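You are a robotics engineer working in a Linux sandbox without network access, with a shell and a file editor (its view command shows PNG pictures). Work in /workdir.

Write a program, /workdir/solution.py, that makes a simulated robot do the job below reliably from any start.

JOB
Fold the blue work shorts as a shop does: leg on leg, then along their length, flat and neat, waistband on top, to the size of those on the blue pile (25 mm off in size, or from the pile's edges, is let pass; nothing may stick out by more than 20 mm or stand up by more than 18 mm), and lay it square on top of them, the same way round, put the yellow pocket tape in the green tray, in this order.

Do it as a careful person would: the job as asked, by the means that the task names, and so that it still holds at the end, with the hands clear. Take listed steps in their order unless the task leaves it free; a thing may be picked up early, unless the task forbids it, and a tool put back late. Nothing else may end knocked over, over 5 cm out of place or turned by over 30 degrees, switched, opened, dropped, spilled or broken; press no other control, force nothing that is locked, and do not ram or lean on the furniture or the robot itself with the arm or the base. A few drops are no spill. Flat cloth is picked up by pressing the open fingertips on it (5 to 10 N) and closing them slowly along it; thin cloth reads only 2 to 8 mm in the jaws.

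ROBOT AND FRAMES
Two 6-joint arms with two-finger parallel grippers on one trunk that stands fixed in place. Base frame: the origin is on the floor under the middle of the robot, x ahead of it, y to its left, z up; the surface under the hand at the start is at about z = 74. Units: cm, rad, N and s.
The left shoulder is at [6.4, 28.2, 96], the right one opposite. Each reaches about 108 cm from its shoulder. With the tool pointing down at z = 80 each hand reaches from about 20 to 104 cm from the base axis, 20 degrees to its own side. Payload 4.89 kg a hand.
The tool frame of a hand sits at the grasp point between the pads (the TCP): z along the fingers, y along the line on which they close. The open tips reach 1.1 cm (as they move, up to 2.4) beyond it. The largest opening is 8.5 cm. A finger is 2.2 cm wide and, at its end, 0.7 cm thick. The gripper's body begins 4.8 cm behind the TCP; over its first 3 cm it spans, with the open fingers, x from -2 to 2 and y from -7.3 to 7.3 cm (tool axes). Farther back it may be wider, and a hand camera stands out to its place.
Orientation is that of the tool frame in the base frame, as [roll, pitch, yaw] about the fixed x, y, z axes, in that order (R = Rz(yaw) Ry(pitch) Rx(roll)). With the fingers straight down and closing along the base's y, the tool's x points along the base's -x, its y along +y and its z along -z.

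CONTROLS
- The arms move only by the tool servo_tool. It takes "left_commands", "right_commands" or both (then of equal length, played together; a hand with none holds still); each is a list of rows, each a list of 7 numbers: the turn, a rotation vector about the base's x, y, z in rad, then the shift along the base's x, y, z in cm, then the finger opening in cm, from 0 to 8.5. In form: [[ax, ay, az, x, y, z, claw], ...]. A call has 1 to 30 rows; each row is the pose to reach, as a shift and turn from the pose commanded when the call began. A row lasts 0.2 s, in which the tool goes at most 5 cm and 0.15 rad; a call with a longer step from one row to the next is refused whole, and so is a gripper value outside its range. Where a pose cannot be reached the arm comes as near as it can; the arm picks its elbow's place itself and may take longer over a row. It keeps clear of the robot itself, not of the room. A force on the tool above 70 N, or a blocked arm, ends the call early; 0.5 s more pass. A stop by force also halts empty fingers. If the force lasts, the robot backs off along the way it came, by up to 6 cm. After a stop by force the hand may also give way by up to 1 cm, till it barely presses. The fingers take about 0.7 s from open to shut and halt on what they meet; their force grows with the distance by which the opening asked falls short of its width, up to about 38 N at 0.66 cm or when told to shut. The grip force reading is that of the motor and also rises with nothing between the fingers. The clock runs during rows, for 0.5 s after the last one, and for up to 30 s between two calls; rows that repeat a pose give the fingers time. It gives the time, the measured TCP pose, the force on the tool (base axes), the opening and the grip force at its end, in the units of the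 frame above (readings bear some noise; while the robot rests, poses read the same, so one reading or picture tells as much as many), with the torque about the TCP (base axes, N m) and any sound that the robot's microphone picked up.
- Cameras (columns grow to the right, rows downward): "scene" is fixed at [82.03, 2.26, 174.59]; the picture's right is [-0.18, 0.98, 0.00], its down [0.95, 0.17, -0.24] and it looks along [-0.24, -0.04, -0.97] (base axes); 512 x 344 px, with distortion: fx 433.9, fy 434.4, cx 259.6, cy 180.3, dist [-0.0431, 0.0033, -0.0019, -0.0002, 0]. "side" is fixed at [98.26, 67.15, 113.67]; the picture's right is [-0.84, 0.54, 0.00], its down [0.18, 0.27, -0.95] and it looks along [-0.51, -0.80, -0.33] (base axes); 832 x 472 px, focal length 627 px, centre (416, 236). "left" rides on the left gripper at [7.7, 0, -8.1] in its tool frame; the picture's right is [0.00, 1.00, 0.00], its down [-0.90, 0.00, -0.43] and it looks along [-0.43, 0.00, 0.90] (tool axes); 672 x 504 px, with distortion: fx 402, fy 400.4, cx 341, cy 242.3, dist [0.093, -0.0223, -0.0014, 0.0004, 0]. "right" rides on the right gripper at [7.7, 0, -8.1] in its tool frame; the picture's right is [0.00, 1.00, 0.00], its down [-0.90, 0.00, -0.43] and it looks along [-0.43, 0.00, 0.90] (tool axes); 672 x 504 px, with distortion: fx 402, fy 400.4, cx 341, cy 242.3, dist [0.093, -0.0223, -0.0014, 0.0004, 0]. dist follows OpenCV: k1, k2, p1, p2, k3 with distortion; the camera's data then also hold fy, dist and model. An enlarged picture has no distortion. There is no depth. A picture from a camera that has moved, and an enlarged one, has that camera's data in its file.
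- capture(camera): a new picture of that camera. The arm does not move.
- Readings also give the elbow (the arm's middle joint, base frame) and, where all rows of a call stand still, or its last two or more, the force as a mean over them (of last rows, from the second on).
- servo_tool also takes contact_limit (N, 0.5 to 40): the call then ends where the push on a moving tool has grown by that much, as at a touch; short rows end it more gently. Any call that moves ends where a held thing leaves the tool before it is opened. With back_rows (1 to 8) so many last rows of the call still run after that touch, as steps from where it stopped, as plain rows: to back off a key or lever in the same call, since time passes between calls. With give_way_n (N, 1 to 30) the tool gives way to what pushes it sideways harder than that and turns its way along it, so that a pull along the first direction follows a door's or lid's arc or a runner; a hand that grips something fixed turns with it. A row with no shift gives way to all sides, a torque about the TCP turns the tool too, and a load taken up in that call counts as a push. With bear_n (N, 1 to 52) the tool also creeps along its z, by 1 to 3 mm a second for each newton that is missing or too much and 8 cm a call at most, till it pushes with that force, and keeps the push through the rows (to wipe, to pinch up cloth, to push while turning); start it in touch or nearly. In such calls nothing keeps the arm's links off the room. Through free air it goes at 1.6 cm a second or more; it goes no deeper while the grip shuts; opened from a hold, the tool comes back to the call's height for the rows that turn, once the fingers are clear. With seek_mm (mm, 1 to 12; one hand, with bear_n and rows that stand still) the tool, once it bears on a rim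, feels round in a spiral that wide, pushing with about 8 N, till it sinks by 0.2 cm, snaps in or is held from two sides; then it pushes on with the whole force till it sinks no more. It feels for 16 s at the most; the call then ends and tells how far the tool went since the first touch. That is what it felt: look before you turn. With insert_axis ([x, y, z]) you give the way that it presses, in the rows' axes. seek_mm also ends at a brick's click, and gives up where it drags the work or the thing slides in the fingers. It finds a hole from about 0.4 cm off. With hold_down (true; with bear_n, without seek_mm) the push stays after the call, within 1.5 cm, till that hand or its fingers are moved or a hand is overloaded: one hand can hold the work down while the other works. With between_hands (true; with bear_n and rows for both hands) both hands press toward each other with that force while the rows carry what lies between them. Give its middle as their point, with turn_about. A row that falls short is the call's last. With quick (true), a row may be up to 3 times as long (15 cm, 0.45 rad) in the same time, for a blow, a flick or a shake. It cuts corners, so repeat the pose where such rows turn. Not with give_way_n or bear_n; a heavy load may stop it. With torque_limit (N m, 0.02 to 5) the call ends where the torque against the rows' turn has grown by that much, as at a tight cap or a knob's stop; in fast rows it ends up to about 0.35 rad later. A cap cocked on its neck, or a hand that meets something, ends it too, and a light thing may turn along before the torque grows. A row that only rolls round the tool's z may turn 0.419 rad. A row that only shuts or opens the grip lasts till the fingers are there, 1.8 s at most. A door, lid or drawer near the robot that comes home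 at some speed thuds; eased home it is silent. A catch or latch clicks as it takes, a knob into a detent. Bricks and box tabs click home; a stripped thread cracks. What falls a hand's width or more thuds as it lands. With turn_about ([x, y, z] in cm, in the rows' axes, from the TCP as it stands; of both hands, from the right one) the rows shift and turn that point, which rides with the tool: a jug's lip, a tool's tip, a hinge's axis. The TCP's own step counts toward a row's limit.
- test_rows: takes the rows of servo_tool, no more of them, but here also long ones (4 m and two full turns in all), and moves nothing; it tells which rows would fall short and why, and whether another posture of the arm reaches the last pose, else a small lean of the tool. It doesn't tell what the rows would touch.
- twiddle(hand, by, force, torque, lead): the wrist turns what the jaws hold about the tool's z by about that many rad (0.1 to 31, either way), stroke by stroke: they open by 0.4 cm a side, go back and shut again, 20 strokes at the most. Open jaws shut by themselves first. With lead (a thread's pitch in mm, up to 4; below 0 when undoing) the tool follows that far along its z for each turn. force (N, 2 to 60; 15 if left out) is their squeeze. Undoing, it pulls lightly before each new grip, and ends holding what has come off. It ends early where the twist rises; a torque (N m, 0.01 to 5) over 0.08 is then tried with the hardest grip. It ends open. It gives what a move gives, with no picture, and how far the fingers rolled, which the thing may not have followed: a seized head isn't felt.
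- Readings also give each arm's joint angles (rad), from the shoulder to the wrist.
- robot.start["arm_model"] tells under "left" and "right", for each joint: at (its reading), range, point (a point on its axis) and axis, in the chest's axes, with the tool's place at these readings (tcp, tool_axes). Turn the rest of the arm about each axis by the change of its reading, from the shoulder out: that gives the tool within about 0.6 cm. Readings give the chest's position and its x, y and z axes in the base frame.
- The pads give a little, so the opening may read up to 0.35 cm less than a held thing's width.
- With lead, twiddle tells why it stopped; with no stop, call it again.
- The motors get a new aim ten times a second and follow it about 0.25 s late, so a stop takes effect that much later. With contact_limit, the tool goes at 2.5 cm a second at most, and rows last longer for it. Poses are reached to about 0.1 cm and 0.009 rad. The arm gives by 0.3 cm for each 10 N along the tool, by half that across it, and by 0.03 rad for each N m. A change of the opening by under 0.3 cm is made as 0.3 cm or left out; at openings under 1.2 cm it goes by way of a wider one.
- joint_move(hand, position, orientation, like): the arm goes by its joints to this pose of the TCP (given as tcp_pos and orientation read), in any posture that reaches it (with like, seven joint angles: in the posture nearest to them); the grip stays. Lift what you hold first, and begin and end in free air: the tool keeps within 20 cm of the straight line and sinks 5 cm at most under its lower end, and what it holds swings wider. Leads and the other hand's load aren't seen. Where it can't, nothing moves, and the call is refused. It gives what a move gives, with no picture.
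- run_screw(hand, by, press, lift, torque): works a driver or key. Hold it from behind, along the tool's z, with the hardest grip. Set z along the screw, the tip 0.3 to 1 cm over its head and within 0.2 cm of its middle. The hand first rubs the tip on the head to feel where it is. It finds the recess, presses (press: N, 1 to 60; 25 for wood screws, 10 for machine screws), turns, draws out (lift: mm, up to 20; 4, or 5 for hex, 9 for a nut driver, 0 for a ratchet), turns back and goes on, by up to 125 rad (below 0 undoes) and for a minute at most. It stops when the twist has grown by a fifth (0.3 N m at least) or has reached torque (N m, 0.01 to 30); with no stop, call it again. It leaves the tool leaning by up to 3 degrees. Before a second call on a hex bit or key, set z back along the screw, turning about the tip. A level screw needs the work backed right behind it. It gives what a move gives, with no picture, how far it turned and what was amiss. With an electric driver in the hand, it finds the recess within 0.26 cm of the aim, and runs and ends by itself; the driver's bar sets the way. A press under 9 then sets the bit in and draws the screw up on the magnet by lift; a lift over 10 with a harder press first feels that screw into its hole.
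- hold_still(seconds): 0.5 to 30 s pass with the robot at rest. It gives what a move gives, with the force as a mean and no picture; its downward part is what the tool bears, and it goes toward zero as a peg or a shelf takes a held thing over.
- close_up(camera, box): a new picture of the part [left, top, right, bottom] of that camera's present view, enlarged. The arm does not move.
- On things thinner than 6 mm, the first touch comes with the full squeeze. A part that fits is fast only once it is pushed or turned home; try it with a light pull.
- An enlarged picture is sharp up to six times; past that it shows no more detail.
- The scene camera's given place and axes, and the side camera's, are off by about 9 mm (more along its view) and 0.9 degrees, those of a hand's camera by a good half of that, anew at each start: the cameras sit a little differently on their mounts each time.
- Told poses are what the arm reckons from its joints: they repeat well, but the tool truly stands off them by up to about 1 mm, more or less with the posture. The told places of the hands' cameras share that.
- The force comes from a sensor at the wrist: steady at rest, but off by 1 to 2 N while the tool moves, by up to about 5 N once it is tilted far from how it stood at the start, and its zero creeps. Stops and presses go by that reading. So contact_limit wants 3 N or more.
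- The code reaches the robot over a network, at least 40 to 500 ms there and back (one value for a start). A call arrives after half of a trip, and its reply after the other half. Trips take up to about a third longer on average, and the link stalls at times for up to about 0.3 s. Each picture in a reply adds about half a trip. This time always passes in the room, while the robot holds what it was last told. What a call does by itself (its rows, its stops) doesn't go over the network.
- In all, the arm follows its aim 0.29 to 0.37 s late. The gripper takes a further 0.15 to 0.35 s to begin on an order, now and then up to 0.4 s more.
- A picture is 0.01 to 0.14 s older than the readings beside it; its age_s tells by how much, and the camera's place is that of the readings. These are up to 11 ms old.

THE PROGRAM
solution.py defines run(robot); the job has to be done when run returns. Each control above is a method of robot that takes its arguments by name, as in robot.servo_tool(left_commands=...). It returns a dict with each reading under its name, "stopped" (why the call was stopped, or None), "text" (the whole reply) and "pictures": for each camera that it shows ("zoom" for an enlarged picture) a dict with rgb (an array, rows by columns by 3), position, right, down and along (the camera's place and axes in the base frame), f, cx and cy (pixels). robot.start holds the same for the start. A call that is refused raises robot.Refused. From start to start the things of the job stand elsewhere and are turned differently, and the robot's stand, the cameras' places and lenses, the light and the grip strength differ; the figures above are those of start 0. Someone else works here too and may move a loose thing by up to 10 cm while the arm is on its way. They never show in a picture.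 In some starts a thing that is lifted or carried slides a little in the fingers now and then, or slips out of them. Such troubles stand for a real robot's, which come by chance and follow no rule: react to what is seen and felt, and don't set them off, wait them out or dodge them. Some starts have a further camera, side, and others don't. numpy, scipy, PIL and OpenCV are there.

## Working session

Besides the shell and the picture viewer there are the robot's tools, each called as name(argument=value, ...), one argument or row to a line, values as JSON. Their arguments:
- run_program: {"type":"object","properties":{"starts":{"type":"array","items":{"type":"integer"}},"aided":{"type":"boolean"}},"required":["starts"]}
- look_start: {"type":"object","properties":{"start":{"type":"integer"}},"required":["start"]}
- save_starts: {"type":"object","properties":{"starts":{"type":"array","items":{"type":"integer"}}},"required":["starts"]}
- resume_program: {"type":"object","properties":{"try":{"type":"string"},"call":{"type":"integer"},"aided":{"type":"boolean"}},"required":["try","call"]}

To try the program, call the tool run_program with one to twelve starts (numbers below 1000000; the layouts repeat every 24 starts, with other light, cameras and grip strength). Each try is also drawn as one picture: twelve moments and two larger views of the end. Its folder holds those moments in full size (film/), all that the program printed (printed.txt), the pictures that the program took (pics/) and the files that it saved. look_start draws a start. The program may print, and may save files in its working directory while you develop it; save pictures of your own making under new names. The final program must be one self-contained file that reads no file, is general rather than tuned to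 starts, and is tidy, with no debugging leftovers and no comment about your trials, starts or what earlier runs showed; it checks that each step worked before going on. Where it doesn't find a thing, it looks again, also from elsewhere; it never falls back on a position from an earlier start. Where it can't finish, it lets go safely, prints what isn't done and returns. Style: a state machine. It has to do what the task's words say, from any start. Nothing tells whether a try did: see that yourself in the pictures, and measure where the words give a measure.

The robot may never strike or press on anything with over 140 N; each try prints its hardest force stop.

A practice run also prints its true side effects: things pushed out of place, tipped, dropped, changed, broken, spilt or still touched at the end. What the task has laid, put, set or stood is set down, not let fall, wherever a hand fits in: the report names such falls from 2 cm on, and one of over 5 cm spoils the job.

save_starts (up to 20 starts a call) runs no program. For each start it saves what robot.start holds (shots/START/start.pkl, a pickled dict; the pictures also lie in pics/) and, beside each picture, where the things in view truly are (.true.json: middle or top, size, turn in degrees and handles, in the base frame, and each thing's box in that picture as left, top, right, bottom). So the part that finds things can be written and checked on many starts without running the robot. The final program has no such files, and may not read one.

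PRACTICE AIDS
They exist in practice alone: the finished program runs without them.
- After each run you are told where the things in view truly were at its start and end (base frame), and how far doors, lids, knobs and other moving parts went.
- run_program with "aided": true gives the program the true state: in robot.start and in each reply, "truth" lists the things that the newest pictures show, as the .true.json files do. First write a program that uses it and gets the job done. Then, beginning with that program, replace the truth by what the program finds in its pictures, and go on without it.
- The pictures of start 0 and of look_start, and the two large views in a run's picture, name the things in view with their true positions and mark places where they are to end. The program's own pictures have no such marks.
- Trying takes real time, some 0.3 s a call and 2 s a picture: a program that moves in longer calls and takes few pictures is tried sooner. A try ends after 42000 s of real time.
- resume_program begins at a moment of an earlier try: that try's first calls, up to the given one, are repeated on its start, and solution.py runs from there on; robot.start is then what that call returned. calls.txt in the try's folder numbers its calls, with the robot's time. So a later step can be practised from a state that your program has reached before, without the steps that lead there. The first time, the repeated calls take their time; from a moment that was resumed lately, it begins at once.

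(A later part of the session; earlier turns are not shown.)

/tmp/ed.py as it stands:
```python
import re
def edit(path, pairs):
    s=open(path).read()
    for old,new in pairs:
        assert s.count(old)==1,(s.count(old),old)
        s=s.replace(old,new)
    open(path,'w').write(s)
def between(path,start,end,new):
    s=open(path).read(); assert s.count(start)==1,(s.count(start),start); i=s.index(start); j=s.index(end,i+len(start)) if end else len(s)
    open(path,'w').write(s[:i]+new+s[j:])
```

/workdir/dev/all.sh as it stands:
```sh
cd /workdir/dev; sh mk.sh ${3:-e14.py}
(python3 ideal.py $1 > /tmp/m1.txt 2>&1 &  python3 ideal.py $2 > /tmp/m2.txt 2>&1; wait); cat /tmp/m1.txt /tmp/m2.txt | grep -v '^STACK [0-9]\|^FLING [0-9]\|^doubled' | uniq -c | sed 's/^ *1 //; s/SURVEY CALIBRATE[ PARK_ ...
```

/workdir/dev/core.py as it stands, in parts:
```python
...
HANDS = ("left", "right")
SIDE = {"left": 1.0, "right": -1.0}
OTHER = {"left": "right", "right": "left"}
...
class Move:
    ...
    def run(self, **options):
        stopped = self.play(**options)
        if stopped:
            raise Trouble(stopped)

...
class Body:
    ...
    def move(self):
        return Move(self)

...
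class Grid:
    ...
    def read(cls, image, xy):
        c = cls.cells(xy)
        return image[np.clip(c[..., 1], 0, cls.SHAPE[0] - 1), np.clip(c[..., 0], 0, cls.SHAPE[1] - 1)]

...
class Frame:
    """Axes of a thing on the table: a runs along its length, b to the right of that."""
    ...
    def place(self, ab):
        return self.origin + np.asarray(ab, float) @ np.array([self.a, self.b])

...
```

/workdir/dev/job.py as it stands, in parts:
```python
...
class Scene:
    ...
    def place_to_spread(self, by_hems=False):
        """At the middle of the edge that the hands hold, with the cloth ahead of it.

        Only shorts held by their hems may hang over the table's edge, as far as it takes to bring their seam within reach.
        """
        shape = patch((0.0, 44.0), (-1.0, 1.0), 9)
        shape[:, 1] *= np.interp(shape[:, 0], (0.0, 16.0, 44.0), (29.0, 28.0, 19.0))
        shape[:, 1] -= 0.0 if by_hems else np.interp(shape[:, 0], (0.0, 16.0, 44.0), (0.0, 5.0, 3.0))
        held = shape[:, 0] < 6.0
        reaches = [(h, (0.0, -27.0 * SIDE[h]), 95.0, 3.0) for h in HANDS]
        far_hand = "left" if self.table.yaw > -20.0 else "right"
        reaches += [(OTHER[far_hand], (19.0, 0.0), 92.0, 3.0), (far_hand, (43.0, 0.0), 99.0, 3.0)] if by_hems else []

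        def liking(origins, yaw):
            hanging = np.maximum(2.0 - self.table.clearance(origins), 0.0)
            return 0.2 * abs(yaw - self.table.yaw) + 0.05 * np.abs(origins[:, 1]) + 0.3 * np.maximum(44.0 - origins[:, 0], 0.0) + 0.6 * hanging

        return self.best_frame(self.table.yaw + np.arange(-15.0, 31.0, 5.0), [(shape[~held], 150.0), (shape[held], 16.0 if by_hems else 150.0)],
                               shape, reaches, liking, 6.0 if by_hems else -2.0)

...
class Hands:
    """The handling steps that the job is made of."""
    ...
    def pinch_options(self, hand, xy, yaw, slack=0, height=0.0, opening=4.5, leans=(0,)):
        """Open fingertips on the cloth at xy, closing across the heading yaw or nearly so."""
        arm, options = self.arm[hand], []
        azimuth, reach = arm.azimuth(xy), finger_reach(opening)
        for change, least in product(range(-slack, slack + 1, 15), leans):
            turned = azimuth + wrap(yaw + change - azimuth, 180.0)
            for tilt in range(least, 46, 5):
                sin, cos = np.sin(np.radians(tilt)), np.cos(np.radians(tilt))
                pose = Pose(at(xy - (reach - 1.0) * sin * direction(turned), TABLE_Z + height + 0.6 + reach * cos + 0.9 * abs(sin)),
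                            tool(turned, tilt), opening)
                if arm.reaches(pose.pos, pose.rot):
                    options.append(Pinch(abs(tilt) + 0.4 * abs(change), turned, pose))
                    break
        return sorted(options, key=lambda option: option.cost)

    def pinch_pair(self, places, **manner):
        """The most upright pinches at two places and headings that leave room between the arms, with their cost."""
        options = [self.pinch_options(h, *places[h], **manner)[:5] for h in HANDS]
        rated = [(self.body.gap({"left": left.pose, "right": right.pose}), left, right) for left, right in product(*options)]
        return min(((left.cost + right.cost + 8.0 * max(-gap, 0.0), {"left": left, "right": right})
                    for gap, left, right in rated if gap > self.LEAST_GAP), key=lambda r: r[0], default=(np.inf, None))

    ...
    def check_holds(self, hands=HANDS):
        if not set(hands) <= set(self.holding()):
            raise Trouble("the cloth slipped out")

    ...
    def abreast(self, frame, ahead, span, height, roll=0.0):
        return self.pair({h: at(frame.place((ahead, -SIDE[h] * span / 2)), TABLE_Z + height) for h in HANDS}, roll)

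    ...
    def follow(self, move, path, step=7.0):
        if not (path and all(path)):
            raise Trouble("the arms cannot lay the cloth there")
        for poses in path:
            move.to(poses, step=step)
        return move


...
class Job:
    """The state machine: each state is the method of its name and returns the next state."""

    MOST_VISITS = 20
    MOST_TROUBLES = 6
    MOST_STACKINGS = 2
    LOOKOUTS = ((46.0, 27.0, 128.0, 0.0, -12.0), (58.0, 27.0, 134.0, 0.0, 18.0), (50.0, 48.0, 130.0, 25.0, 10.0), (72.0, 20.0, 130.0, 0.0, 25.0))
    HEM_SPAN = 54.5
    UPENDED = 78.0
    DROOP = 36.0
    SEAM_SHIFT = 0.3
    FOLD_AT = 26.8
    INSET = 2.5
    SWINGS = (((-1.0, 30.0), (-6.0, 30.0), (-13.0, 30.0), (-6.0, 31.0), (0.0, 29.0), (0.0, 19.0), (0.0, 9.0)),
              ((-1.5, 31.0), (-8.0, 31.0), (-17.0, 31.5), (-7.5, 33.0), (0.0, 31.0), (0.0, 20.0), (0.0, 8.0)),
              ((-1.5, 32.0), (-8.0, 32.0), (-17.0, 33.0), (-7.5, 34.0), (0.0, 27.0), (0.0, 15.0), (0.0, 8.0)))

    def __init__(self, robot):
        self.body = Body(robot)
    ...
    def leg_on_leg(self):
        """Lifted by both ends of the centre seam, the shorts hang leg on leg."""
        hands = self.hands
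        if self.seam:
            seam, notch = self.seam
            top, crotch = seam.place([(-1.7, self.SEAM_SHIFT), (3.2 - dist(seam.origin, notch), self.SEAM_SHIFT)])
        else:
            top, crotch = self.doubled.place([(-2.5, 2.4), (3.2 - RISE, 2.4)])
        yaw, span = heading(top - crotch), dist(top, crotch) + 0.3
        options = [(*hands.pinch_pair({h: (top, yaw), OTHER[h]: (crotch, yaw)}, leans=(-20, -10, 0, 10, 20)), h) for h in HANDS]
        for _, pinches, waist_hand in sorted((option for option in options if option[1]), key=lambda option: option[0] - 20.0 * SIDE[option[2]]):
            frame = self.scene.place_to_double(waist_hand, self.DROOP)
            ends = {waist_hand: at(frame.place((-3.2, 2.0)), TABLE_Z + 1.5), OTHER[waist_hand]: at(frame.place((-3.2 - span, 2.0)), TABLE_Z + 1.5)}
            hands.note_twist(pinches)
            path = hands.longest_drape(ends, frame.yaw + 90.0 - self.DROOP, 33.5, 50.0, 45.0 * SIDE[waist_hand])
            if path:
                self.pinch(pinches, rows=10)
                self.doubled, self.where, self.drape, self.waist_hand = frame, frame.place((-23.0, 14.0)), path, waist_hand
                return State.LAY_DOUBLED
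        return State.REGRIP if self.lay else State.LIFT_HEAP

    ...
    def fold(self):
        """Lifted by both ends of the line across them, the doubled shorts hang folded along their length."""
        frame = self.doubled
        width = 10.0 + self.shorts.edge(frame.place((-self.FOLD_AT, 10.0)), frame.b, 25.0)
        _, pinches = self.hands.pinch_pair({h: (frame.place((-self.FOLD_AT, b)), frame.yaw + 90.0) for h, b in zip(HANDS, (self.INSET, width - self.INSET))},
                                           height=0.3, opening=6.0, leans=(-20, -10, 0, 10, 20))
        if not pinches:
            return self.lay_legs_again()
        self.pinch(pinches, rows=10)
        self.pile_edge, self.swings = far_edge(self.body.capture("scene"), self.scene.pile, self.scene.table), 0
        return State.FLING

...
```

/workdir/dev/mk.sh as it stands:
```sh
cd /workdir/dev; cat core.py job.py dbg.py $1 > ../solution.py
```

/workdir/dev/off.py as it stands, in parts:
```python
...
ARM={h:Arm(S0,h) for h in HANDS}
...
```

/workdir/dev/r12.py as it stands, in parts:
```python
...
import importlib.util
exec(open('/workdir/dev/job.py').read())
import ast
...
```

View /tmp/a.png

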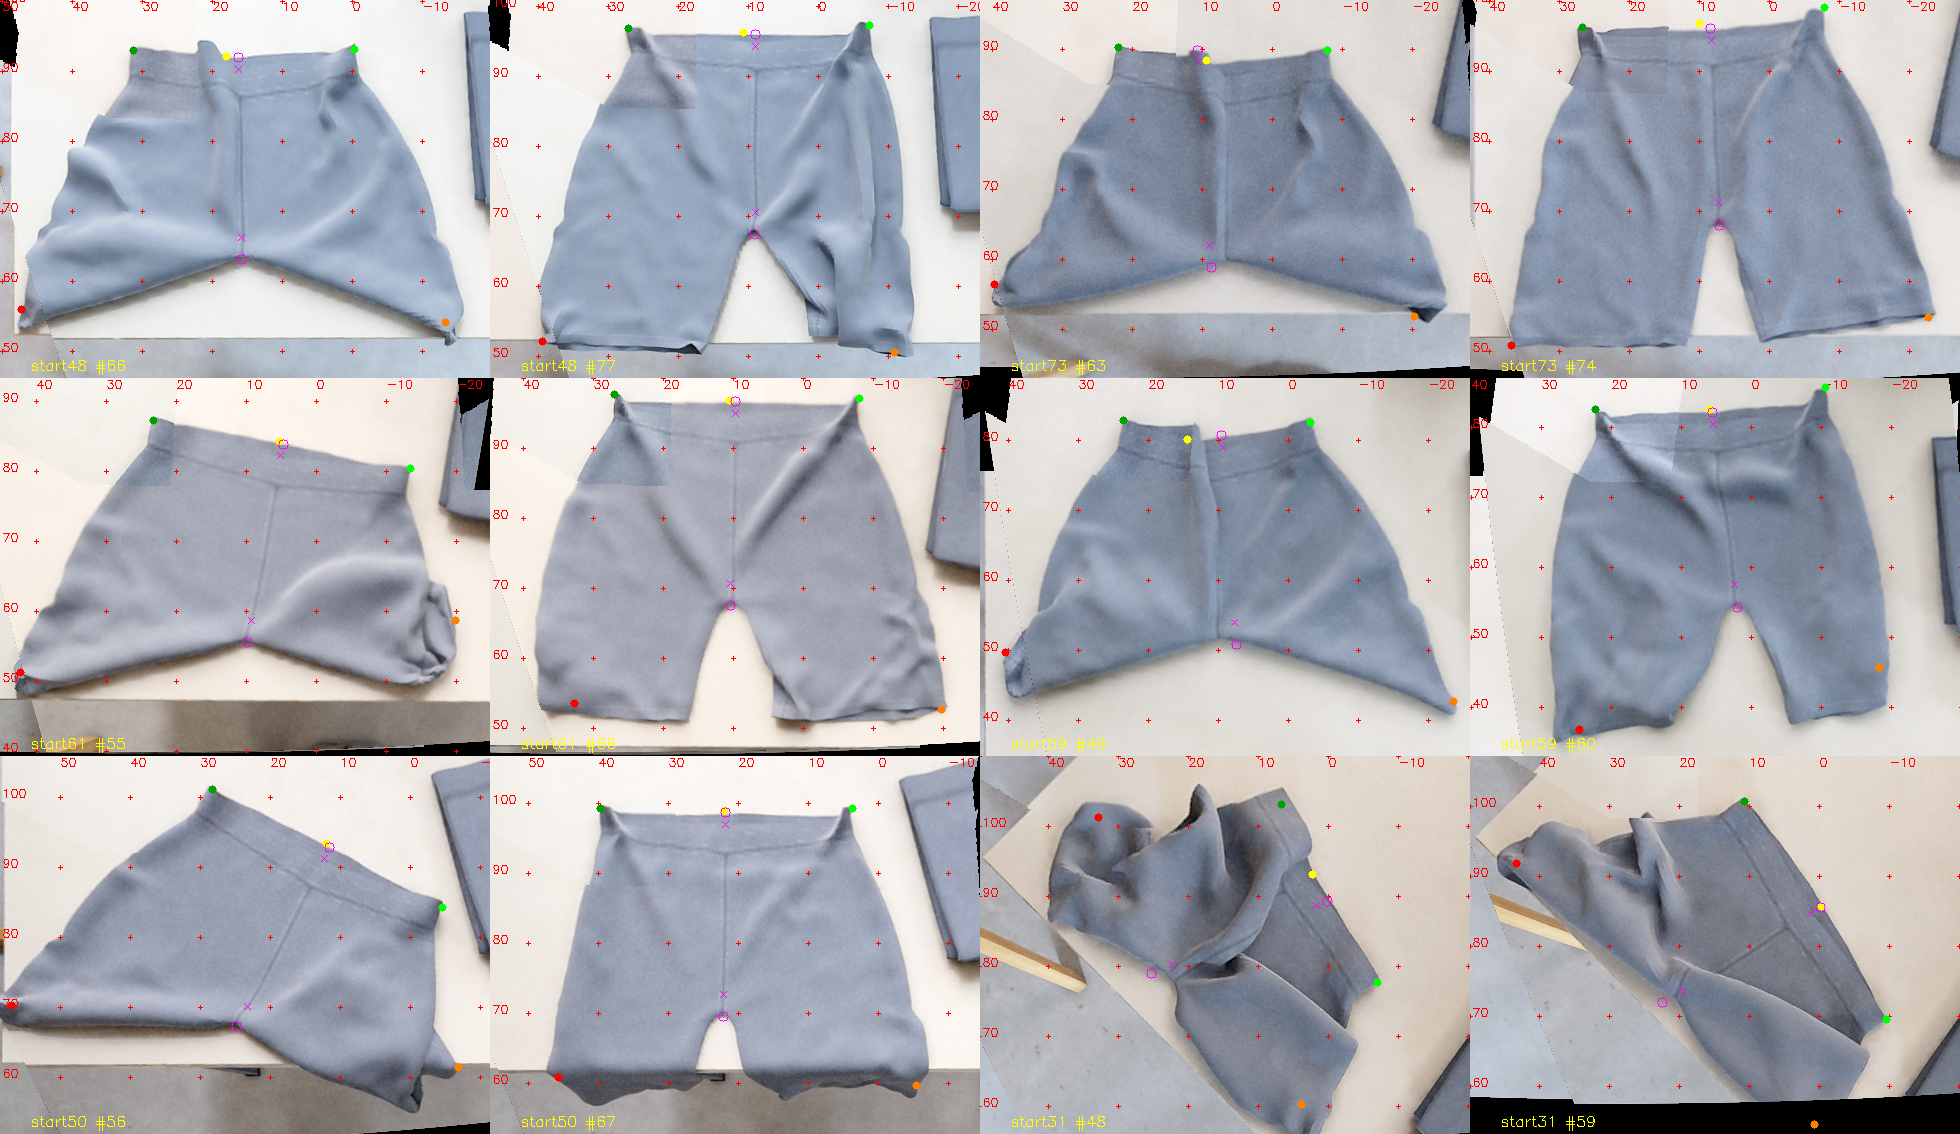

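```bash
cd /workdir/dev; cat > /tmp/f.py <<'E'
from r12 import *
class B(Body):
    def __init__(s): s.arm=ARM
H=Hands(B())
for yaw,wh in ((0,'left'),(15,'left'),(-45,'right'),(-45,'left')):
  for slack in (0,15):
    print('yaw',yaw,wh,'slack',slack,'(tent origin x across)', list(range(49,74,2)))
    for y in range(30,-1,-6):
        row=[]
        for x in range(49,74,2):
            f=Frame((x,y),yaw); top,cr=f.place([(42.7,0),(18.9,0)])
            c,p=H.pinch_pair({wh:(top,yaw),OTHER[wh]:(cr,yaw)},slack=slack,leans=(-20,-10,0,10,20))
            row.append('%3.0f'%c if p else '  .')
        print('%3d'%y,' '.join(row))
E
cp /tmp/f.py f1.py; python3 f1.py
```

```text
yaw 0 left slack 0 (tent origin x across) [49, 51, 53, 55, 57, 59, 61, 63, 65, 67, 69, 71, 73]
 30  15  20  35  40  55   .   .   .   .   .   .   .   .
 24   5   5  15  27  42  58  75  91   .   .   .   .   .
 18  10  10  15  30  41  63   .   .   .   .   .   .   .
 12  10  15  30  39  61   .   .   .   .   .   .   .   .
  6  15  29  35  58   .   .   .   .   .   .   .   .   .
  0  35  53   .   .   .   .   .   .   .   .   .   .   .
yaw 0 left slack 15 (tent origin x across) [49, 51, 53, 55, 57, 59, 61, 63, 65, 67, 69, 71, 73]
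 30  15  20  26  36  46  56  71   .   .   .   .   .   .
 24   5   5  15  27  42  58  75   .   .   .   .   .   .
 18  16  16   .   .   .   .   .   .   .   .   .   .   .
 12  10  15  32   .   .   .   .   .   .   .   .   .   .
  6  15  29   .   .   .   .   .   .   .   .   .   .   .
  0  45   .   .   .   .   .   .   .   .   .   .   .   .
yaw 15 left slack 0 (tent origin x across) [49, 51, 53, 55, 57, 59, 61, 63, 65, 67, 69, 71, 73]
 30  25  30  35  45   .   .   .   .   .   .   .   .   .
 24  10  15  20  20  30  40  55  65   .   .   .   .   .
 18  10   5   5  15  25  35  56  73   .   .   .   .   .
 12   6   5   6  15  24  35  52   .   .   .   .   .   .
  6   1   1  15  20  35  47  68   .   .   .   .   .   .
  0   0  15  20  34  42   .   .   .   .   .   .   .   .
yaw 15 left slack 15 (tent origin x across) [49, 51, 53, 55, 57, 59, 61, 63, 65, 67, 69, 71, 73]
 30  25  30  35  41  51   .   .   .   .   .   .   .   .
 24  10  15  20  20  30  40  51  65  85   .   .   .   .
 18  10   5   5  15  25  31  56  73   .   .   .   .   .
 12   6   5   6  26   .  45   .   .   .   .   .   .   .
  6   1   1  15  39   .   .   .   .   .   .   .   .   .
  0   0  15  20  34  53   .   .   .   .   .   .   .   .
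yaw -45 right slack 0 (tent origin x across) [49, 51, 53, 55, 57, 59, 61, 63, 65, 67, 69, 71, 73]
 30   0   0   0   0   5  20   .   .   .   .   .   .   .
 24   0   0   0   0   0   0  10  31   .   .   .   .   .
 18   0   0   0   0   0   0   0  10  20  55   .   .   .
 12   0   0   0   0   0   0   0   0  10  21  42   .   .
  6   0   0   0   0   0   0   0   0   0  10  25  47   .
  0   0   0   0   0   0   0   0   0   5  10  25  35  63
yaw -45 right slack 15 (tent origin x across) [49, 51, 53, 55, 57, 59, 61, 63, 65, 67, 69, 71, 73]
 30   0   0   0   0   5  16  26  46  81   .   .   .   .
 24   0   0   0   0   0   0  10  21  31  51   .   .   .
 18   0   0   0   0   0   0   0  10  20  26  50   .   .
 12   0   0   0   0   0   0   0   0  10  21  26  50  64
  6   0   0   0   0   0   0   0   0   0  10  25  31  46
  0   0   0   0   0   0   0   0   0   5  10  25  35  51
yaw -45 left slack 0 (tent origin x across) [49, 51, 53, 55, 57, 59, 61, 63, 65, 67, 69, 71, 73]
 30   .   .   .   .   .   .   .   .   .   .   .   .   .
 24   .   .   .   .   .   .   .   .   .   .   .   .   .
 18   .   .   .   .   .   .   .   .   .   .   .   .   .
 12   .   .   .   .   .   .   .   .   .   .   .   .   .
  6   .   .   .   .   .   .   .   .   .   .   .   .   .
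  0   .   .   .   .   .   .   .   .   .   .   .   .   .
yaw -45 left slack 15 (tent origin x across) [49, 51, 53, 55, 57, 59, 61, 63, 65, 67, 69, 71, 73]
 30   .   .   .   .   .   .   .   .   .   .   .   .   .
 24   .   .   .   .   .   .   .   .   .   .   .   .   .
 18   .   .   .   .   .   .   .   .   .   .   .   .   .
 12   .   .   .   .   .   .   .   .   .   .   .   .   .
  6   .   .   .   .   .   .   .   .   .   .   .   .   .
  0   .   .   .   .   .   .   .   .   .   .   .   .   .
```

```bash
cd /workdir/dev; cat > /tmp/p5.py <<'E'
exec(open('/tmp/ed.py').read())
C,J='/workdir/dev/core.py','/workdir/dev/job.py'
edit(J,[("(OTHER[far_hand], (19.0, 0.0), 92.0, 3.0), (far_hand, (43.0, 0.0), 99.0, 3.0)]","(OTHER[far_hand], (19.0, 0.0), 92.0, 4.0), (far_hand, (43.0, 0.0), 96.0, 4.0)]"),
("[self.pinch_options(h, *places[h], **manner)[:5] for h in HANDS]","[self.pinch_options(h, *places[h], **manner)[:7] for h in HANDS]"),
("            for tilt in range(least, 46, 5):","            for tilt in range(least, 46 if least >= 0 or len(leans) == 1 else least + 1, 5):"),
("        options = [(*hands.pinch_pair({h: (top, yaw), OTHER[h]: (crotch, yaw)}, leans=(-20, -10, 0, 10, 20)), h) for h in HANDS]\n        for _, pinches, waist_hand in sorted((option for option in options if option[1]), key=lambda option: option[0] - 20.0 * SIDE[option[2]]):\n",
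"        options = [(*hands.pinch_pair({h: (top, yaw + skew), OTHER[h]: (crotch, yaw - skew)}, leans=self.LEANS), h, skew) for h in HANDS for skew in (0.0, -15.0, 15.0)]\n        for _, pinches, waist_hand, _ in sorted((o for o in options if o[1]), key=lambda o: o[0] - 20.0 * SIDE[o[2]] + 2.0 * abs(o[3])):\n"),
("height=0.3, opening=6.0, leans=(-20, -10, 0, 10, 20))","height=0.3, opening=6.0, leans=self.LEANS)"),
("    UPENDED = 78.0\n","    UPENDED = 78.0\n    LEANS = (-20, -10, 0, 10, 20, 30, 40)\n")])
edit(J,[("            for tilt in range(least, 46 if least >= 0 or len(leans) == 1 else least + 1, 5):","            for tilt in range(least, 46, 5):")])
E
python3 /tmp/p5.py; sed -i 's/leans=(-20,-10,0,10,20)/leans=Job.LEANS/; s/for slack in (0,15)/for slack in (0,)/' f1.py; python3 f1.py | head -8;  sh all.sh 0,9,5,2,14 8,7,20,23,1
```

```text
yaw 0 left slack 0 (tent origin x across) [49, 51, 53, 55, 57, 59, 61, 63, 65, 67, 69, 71, 73]
 30  15  20  35  40  55   .   .   .   .   .   .   .   .
 24   5   5  15  27  42  52  67  91   .   .   .   .   .
 18  10  10  15  30  41  51  90   .   .   .   .   .   .
 12  10  15  30  39  50  65   .   .   .   .   .   .   .
  6  15  29  35  50  85   .   .   .   .   .   .   .   .
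  0  35  50  65  81   .   .   .   .   .   .   .   .   .
yaw 15 left slack 0 (tent origin x across) [49, 51, 53, 55, 57, 59, 61, 63, 65, 67, 69, 71, 73]
.. REGRIP SPREAD INSPECT OK t 204
## layout 0 reach 20.0 | spread [55.  8.] -0 over -3 | spread [53. 12.] -0 over -1 | run50 | tilt [10, 20] | double [99. 28.] 5 hem [1.3 3.5] | tilt [0, 0] | lanes 0 11
.. REGRIP SPREAD INSPECT OK t 204
## layout 9 reach 20.0 | spread [59. 10.] 0 over -2 | spread [57. 12.] 10 over -0 | run50 | tilt [15, 20] | double [105.  22.] 0 hem [1.6 1.6] | tilt [0, 0] | lanes 11 11
.. REGRIP SPREAD INSPECT OK t 204
## layout 5 reach 20.0 | spread [59. 10.] 0 over -2 | spread [57. 12.] 10 over -0 | run50 | tilt [15, 20] | double [105.  22.] 0 hem [1.6 1.6] | tilt [0, 0] | lanes 11 11
.. REGRIP SPREAD INSPECT OK t 205
## layout 2 reach 20.0 | spread [65. 18.] -0 over -3 | spread [57. 18.] 5 over 5 | run50 | tilt [15, 20] | double [97. 34.] 5 hem [-10.8  -8.6] | tilt [0, 0] | lanes 0 0
.. REGRIP SPREAD INSPECT OK t 203
## layout 14 reach 18.0 | spread [61. 20.] 0 over -4 | spread [53. 22.] 0 over 4 | run50 | tilt [5, 10] | double [105.  32.] 0 hem [1.5 1.5] | tilt [0, 0] | lanes 11 11
.. REGRIP SPREAD INSPECT OK t 196
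## layout 8 reach 20.0 | WARN CALIBRATE ['call 10 row 2 left unreachable [ 87.  33. 106.]', 'call 10 row 3 left unreachable [ 88.  34. 103.]'] | spread [71. 18.] -45 over -5 | spread [69. 20.] -50 over -3 | run50 | tilt [10, 30] | double [103.  -6.] -55 hem [-1.7 -5.9] | tilt [0, 0] | lanes 11 11 | WARN STOW_TAPE ['call 98 row 1 gap -3.9', 'call 98 row 2 gap -3.9']
.. REGRIP SPREAD INSPECT OK t 206
## layout 7 reach 20.0 | WARN CALIBRATE ['call 10 row 2 left unreachable [ 85.  21. 106.]', 'call 10 row 3 left unreachable [ 86.  22. 103.]'] | WARN TAKE_TAIL ['call 33 row 2 gap -3.9'] | spread [71. 18.] -45 over -5 | spread [69. 22.] -50 over -1 | WARN SPREAD ['call 50 row 2 left unreachable [ 92.  37. 123.]', 'call 50 row 3 left unreachable [ 92.  38. 123.]'] | run50 | tilt [0, 20] | double [103.  -6.] -55 hem [-1.7 -5.9] | tilt [0, 0] | lanes 0 0 | WARN STOW_TAPE ['call 101 row 1 gap -3.9', 'call 101 row 2 gap
.. REGRIP SPREAD INSPECT OK t 205
## layout 20 reach 20.0 | spread [61. 18.] 0 over -4 | spread [53. 18.] 0 over 4 | run50 | tilt [5, 10] | double [105.  32.] 0 hem [1.5 1.5] | tilt [0, 0] | lanes 0 0
.. REGRIP SPREAD INSPECT OK t 210
## layout 23 reach 19.0 | spread [61.  2.] 0 over -4 | spread [57. 12.] 10 over -0 | run50 | tilt [15, 20] | double [103.  26.] 10 hem [1.2 5.4] | tilt [0, 0] | lanes 11 11
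.. REGRIP SPREAD INSPECT OK t 206
## layout 1 reach 12.0 | spread [55.  2.] 0 over -3 | spread [53. 10.] 0 over -1 | run50 | tilt [10, 20] | double [99. 22.] 5 hem [1.4 3.5] | tilt [0, 0] | lanes 11 11
```

```bash
cd /workdir/dev; cat > /tmp/p6.py <<'E'
exec(open('/tmp/ed.py').read())
C,J='/workdir/dev/core.py','/workdir/dev/job.py'
between(J,"        stations = ((farthest, height","        hands.check_holds()\n        overhang",'''        swung, touching = (farthest, height, 25.0), (farthest - 16.0, height - 14.0, 17.0)
        stages = [*np.linspace((farthest - 24.0, height, 25.0), swung, 5)[1:], *np.linspace(swung, touching, 5)[1:],
                  *np.linspace(touching, (3.0, 3.1, 0.0), 9)[1:], (1.5, 2.0, 0.0), (0.0, 1.2, 0.0)]
        hands.follow(self.body.move(), list(filter(None, (hands.abreast(frame, ahead, span, level, roll) for ahead, level, roll in stages))), 7.5).run()
''')
E
python3 /tmp/p6.py; sh all.sh 0,7 8,9; sh mk.sh e14.py; cp core.py core_e14.py; cp job.py job_e14.py
```

```text
.. REGRIP SPREAD INSPECT OK t 205
## layout 0 reach 20.0 | spread [55.  8.] -0 over -3 | spread [53. 12.] -0 over -1 | run50 | tilt [10, 20] | double [99. 28.] 5 hem [1.3 3.5] | tilt [0, 0] | lanes 0 11
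.. REGRIP SPREAD INSPECT OK t 207
## layout 7 reach 20.0 | WARN CALIBRATE ['call 10 row 2 left unreachable [ 85.  21. 106.]', 'call 10 row 3 left unreachable [ 86.  22. 103.]'] | WARN TAKE_TAIL ['call 33 row 2 gap -3.9'] | spread [71. 18.] -45 over -5 | spread [69. 22.] -50 over -1 | WARN SPREAD ['call 50 row 2 left unreachable [ 92.  37. 123.]', 'call 50 row 3 left unreachable [ 92.  38. 123.]'] | run50 | tilt [0, 20] | double [103.  -6.] -55 hem [-1.7 -5.9] | tilt [0, 0] | lanes 0 0 | WARN STOW_TAPE ['call 101 row 1 gap -3.9', 'call 101 row 2 gap
.. REGRIP SPREAD INSPECT OK t 197
## layout 8 reach 20.0 | WARN CALIBRATE ['call 10 row 2 left unreachable [ 87.  33. 106.]', 'call 10 row 3 left unreachable [ 88.  34. 103.]'] | spread [71. 18.] -45 over -5 | spread [69. 20.] -50 over -3 | run50 | tilt [10, 30] | double [103.  -6.] -55 hem [-1.7 -5.9] | tilt [0, 0] | lanes 11 11 | WARN STOW_TAPE ['call 98 row 1 gap -3.9', 'call 98 row 2 gap -3.9']
.. REGRIP SPREAD INSPECT OK t 205
## layout 9 reach 20.0 | spread [59. 10.] 0 over -2 | spread [57. 12.] 10 over -0 | run50 | tilt [15, 20] | double [105.  22.] 0 hem [1.6 1.6] | tilt [0, 0] | lanes 11 11
```

run_program(
  starts=[72,33,27,45,79,40],
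  aided=true,
)

```text
start 72: the program ran to its end; ended at 236 s after 111 calls; force stops 0; side effects: none; picture: runs/016_start72/film.png
truly, at the start (base frame, cm): blue work shorts middle [87.1, 3.3, 76.6], its own corners (two of the hem, then the upper outer ends) [[87.8, 11.4, 74.1], [93.0, -5.5, 74.1], [86.3, 4.2, 76.1], [89.0, 5.9, 76.8]], the middle of its top edge [89.2, 11.3, 76.4], 21% lying open; yellow pocket tape middle [68.9, 24.9, 75.4], turned 175.0 degrees; green tray top [60.5, -36.0, 74.4], turned -90.0 degrees; green tray middle [60.5, -36.0, 75.2], turned -90.0 degrees; folded blue work shorts middle [84.9, -32.7, 76.4], turned -85.0 degrees; folded blue work shorts middle [84.2, -32.6, 74.8], turned -88.0 degrees
truly, at the end (base frame, cm): blue work shorts middle [69.6, 20.2, 74.7], its own corners (two of the hem, then the upper outer ends) [[58.9, 44.1, 75.0], [53.3, -12.6, 76.2], [92.4, 4.8, 75.3], [86.3, 42.1, 75.6]], the middle of its top edge [90.2, 24.0, 74.3], 66% lying open; yellow pocket tape middle [58.8, -54.9, 75.4], turned 178.0 degrees; green tray top [60.5, -36.0, 74.4], turned -90.0 degrees; green tray middle [60.5, -36.0, 75.2], turned -90.0 degrees
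time cap
Not done: fold the shorts and lay them on the pile
Not done: put the tape in the tray
SURVEY CALIBRATE PARK_TAPE PARK_TAPE PARK_TAPE INSPECT LIFT_HEAP TAKE_TAIL SPREAD INSPECT REGRIP SPREAD INSPECT REGRIP SPREAD INSPECT REGRIP SPREAD INSPECT REGRIP SPREAD INSPECT REGRIP LIFT_HEAP TAKE_TAIL SPREAD INSPECT REGRIP SPREAD INSPECT t 236

start 33: the program ran to its end; ended at 241 s after 109 calls; force stops 0; side effects: none; picture: runs/016_start33/film.png
truly, at the start (base frame, cm): blue work shorts middle [77.6, -0.5, 76.6], its own corners (two of the hem, then the upper outer ends) [[79.9, 7.2, 74.1], [81.6, -10.4, 74.1], [77.0, 0.5, 76.1], [80.0, 1.6, 76.8]], the middle of its top edge [81.3, 6.8, 76.4], 21% lying open; yellow pocket tape middle [63.4, 34.0, 75.4], turned -91.0 degrees; green tray top [65.5, -36.0, 74.4], turned -90.0 degrees; green tray middle [65.5, -36.0, 75.2], turned -90.0 degrees; folded blue work shorts middle [87.7, -30.8, 76.4], turned -79.0 degrees; folded blue work shorts middle [87.1, -30.3, 74.8], turned -82.0 degrees
truly, at the end (base frame, cm): blue work shorts middle [70.7, 3.3, 75.2], its own corners (two of the hem, then the upper outer ends) [[73.1, -16.7, 75.8], [60.5, 36.1, 74.6], [78.4, 2.0, 76.3], [73.8, -13.7, 74.1]], the middle of its top edge [89.0, -1.1, 74.3], 48% lying open; yellow pocket tape middle [63.6, -54.6, 75.4], turned -93.0 degrees; green tray top [65.5, -36.0, 74.4], turned -90.0 degrees
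time cap
Not done: fold the shorts and lay them on the pile
Not done: put the tape in the tray
SURVEY CALIBRATE PARK_TAPE PARK_TAPE PARK_TAPE INSPECT LIFT_HEAP TAKE_TAIL SPREAD INSPECT REGRIP SPREAD INSPECT REGRIP SPREAD INSPECT REGRIP SPREAD INSPECT REGRIP SPREAD INSPECT REGRIP LIFT_HEAP TAKE_TAIL SPREAD INSPECT REGRIP SPREAD t 240

start 27: the program ran to its end; ended at 242 s after 117 calls; force stops 0; side effects: none; picture: runs/016_start27/film.png
truly, at the start (base frame, cm): blue work shorts middle [76.5, -0.6, 76.6], its own corners (two of the hem, then the upper outer ends) [[80.3, 6.5, 74.1], [78.5, -11.1, 74.1], [76.2, 0.5, 76.1], [79.3, 1.0, 76.8]], the middle of its top edge [81.5, 5.8, 76.4], 21% lying open; yellow pocket tape middle [70.3, 31.2, 75.4], turned 158.0 degrees; green tray top [55.5, -36.0, 74.4], turned -90.0 degrees; green tray middle [55.5, -36.0, 75.2], turned -90.0 degrees
truly, at the end (base frame, cm): blue work shorts middle [63.7, 7.5, 74.9], its own corners (two of the hem, then the upper outer ends) [[45.9, 39.4, 74.0], [59.0, -25.8, 75.2], [77.8, -12.1, 74.8], [82.5, 24.7, 75.1]], the middle of its top edge [80.5, 5.8, 74.2], 61% lying open; yellow pocket tape middle [53.4, -54.3, 75.4], turned -17.0 degrees; green tray top [55.5, -36.0, 74.4], turned -90.0 degrees; green tray middle [55.5, -36.0, 75.2], turned -90.0 degrees
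PARK_TAPE: stopped in row 5 (right hand): the force on the tool changed by as much as was asked; the commanded pose now lies on the row's line, as far along as the tool got
time cap
Not done: fold the shorts and lay them on the pile
Not done: put the tape in the tray
SURVEY CALIBRATE PARK_TAPE PARK_TAPE PARK_TAPE PARK_TAPE INSPECT LIFT_HEAP TAKE_TAIL SPREAD INSPECT REGRIP SPREAD INSPECT REGRIP SPREAD INSPECT REGRIP SPREAD INSPECT REGRIP SPREAD INSPECT REGRIP LIFT_HEAP TAKE_TAIL SPREAD INSPECT REGRIP SPREAD t 242

start 45: the program ran to its end; ended at 233 s after 107 calls; force stops 0; side effects: none; picture: runs/016_start45/film.png
truly, at the start (base frame, cm): blue work shorts middle [60.2, 0.4, 76.6], its own corners (two of the hem, then the upper outer ends) [[65.4, 6.6, 74.1], [60.0, -10.2, 74.1], [60.1, 1.6, 76.1], [63.2, 1.4, 76.8]], the middle of its top edge [66.5, 5.7, 76.4], 21% lying open; yellow pocket tape middle [41.1, 24.2, 75.4], turned 30.0 degrees; green tray top [40.5, -41.0, 74.4], turned -90.0 degrees; folded blue work shorts middle [69.5, -34.7, 76.4], turned -89.0 degrees; green tray middle [40.5, -41.0, 75.2], turned -90.0 degrees; folded blue work shorts middle [68.7, -35.0, 74.8], turned -91.0 degrees
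truly, at the end (base frame, cm): blue work shorts middle [55.5, 11.0, 75.4], its own corners (two of the hem, then the upper outer ends) [[41.8, 40.1, 76.0], [51.7, -17.5, 74.4], [65.9, 3.3, 74.2], [68.8, 26.2, 74.5]], the middle of its top edge [60.3, 10.1, 74.1], 56% lying open; yellow pocket tape middle [38.5, -59.4, 75.4], turned 32.0 degrees; green tray top [40.5, -41.0, 74.4], turned -90.0 degrees; green tray middle [40.5, -41.0, 75.2], turned -90.0 degrees
time cap
Not done: fold the shorts and lay them on the pile
Not done: put the tape in the tray
SURVEY CALIBRATE PARK_TAPE PARK_TAPE INSPECT LIFT_HEAP TAKE_TAIL SPREAD INSPECT REGRIP SPREAD INSPECT REGRIP SPREAD INSPECT REGRIP SPREAD INSPECT REGRIP SPREAD INSPECT REGRIP LIFT_HEAP TAKE_TAIL SPREAD INSPECT REGRIP SPREAD INSPECT REGRIP t 232

start 79: the program ran to its end; ended at 246 s after 117 calls; force stops 0; side effects: none; picture: runs/016_start79/film.png
truly, at the start (base frame, cm): blue work shorts middle [84.2, 0.5, 76.6], its own corners (two of the hem, then the upper outer ends) [[90.3, 5.8, 74.1], [82.4, -10.0, 74.1], [84.3, 1.7, 76.1], [87.4, 1.0, 76.8]], the middle of its top edge [91.3, 4.7, 76.4], 21% lying open; yellow pocket tape middle [89.7, 21.2, 75.4], turned -101.0 degrees; green tray top [42.1, -15.2, 74.4], turned -135.0 degrees; folded blue work shorts middle [59.6, -32.2, 76.4], turned -124.0 degrees; folded blue work shorts middle [59.6, -31.5, 74.8], turned -126.0 degrees; green tray middle [42.1, -15.2, 75.2], turned -135.0 degrees
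truly, at the end (base frame, cm): blue work shorts middle [72.5, 9.5, 75.5], its own corners (two of the hem, then the upper outer ends) [[87.3, 39.9, 75.8], [71.7, -12.3, 74.8], [48.1, -1.6, 74.8], [71.1, 13.5, 74.1]], the middle of its top edge [62.2, -0.3, 74.3], 39% lying open; yellow pocket tape middle [33.5, -26.2, 75.4], turned -103.0 degrees; green tray top [42.1, -15.2, 74.4], turned -135.0 degrees; folded blue work shorts middle [59.6, -32.2, 76.4], turned -124.0 degrees; folded blue work shorts middle [59.6, -31.5, 74.8], turned -126.0 degrees; green tray middle [42.1, -15.2, 75.2], turned -135.0 degrees
time cap
Not done: fold the shorts and lay them on the pile
Not done: put the tape in the tray
SURVEY CALIBRATE PARK_TAPE PARK_TAPE INSPECT LIFT_HEAP TAKE_TAIL SPREAD INSPECT LIFT_HEAP TAKE_TAIL SPREAD INSPECT REGRIP SPREAD INSPECT REGRIP SPREAD INSPECT REGRIP SPREAD INSPECT LIFT_HEAP TAKE_TAIL SPREAD INSPECT t 246

start 40: the program ran to its end; ended at 313 s after 182 calls; force stops 0; side effects: none; picture: runs/016_start40/film.png
truly, at the start (base frame, cm): blue work shorts middle [74.3, 0.9, 76.6], its own corners (two of the hem, then the upper outer ends) [[78.2, 7.9, 74.1], [76.1, -9.6, 74.1], [74.0, 2.0, 76.1], [77.1, 2.5, 76.8]], the middle of its top edge [79.4, 7.2, 76.4], 21% lying open; yellow pocket tape middle [67.5, 37.8, 75.4], turned 29.0 degrees; green tray top [60.5, -41.0, 74.4], turned -90.0 degrees; green tray middle [60.5, -41.0, 75.2], turned -90.0 degrees
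truly, at the end (base frame, cm): blue work shorts middle [85.7, -39.7, 79.1], its own corners (two of the hem, then the upper outer ends) [[81.1, -55.7, 77.6], [76.2, -52.6, 77.4], [97.3, -43.9, 77.3], [88.5, -45.4, 77.5]], the middle of its top edge [92.6, -31.6, 78.6], 27% lying open; yellow pocket tape middle [60.4, -41.0, 75.8], turned 29.0 degrees; green tray top [60.5, -41.0, 74.4], turned -90.0 degrees; green tray middle [60.5, -41.0, 75.2], turned -90.0 degrees; folded blue work shorts middle [87.1, -42.6, 76.4], turned -106.0 degrees; folded blue work shorts middle [87.2, -41.4, 74.8], turned -109.0 degrees
PARK_TAPE: the tape is not in the fingers
doubled LEG_ON_LEG C [0.1, 0.0, 74.4] W [-0.2, 16.5, 77.0] [0.5, 17.4, 74.3] H [-45.7, 31.8, 74.2] [-45.3, 30.6, 77.0] top 78.1 box [[-45.9
doubled INSPECT C [-0.4, 1.0, 74.1] W [0.6, 13.5, 76.8] [0.7, 16.7, 74.7] H [-43.6, 35.3, 74.8] [-43.6, 31.9, 76.8] top 77.9 box [[-46.4
doubled FOLD C [-15.7, 15.4, 75.3] W [-9.3, 11.7, 74.4] [-8.7, 14.2, 75.7] H [-42.9, 30.2, 74.2] [-41.4, 28.6, 76.4] top 78.9 box [[-
FLING 1 STACK C [15.6, 3.2, 78.9] W [24.1, 13.6, 77.3] [16.3, 17.5, 77.5] H [12.7, 29.1, 77.4] [8.1, 27.6, 77.3] top 83.5 box [[6.0, 2
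STACK 1 CHECK_STACK C [15.6, 3.3, 78.6] W [23.7, 13.7, 77.3] [15.8, 17.7, 77.5] H [11.7, 29.7, 77.6] [6.1, 28.2, 77.3] top 83.0 box [[0.3, 2
SURVEY CALIBRATE PARK_TAPE PARK_TAPE PARK_TAPE PARK_TAPE INSPECT LIFT_HEAP TAKE_TAIL SPREAD INSPECT REGRIP SPREAD INSPECT LEG_ON_LEG LAY_DOUBLED CHECK_LEGS LEG_ON_LEG LAY_DOUBLED CHECK_LEGS INSPECT LIFT_HEAP TAKE_TAIL SPREAD INSPECT REGRIP SPREAD INSPECT LEG_ON_LEG LAY_DOUBLED CHECK_LEGS FOLD FLING STACK CHECK_STACK STOW_TAPE CHECK_TAPE t 313
```

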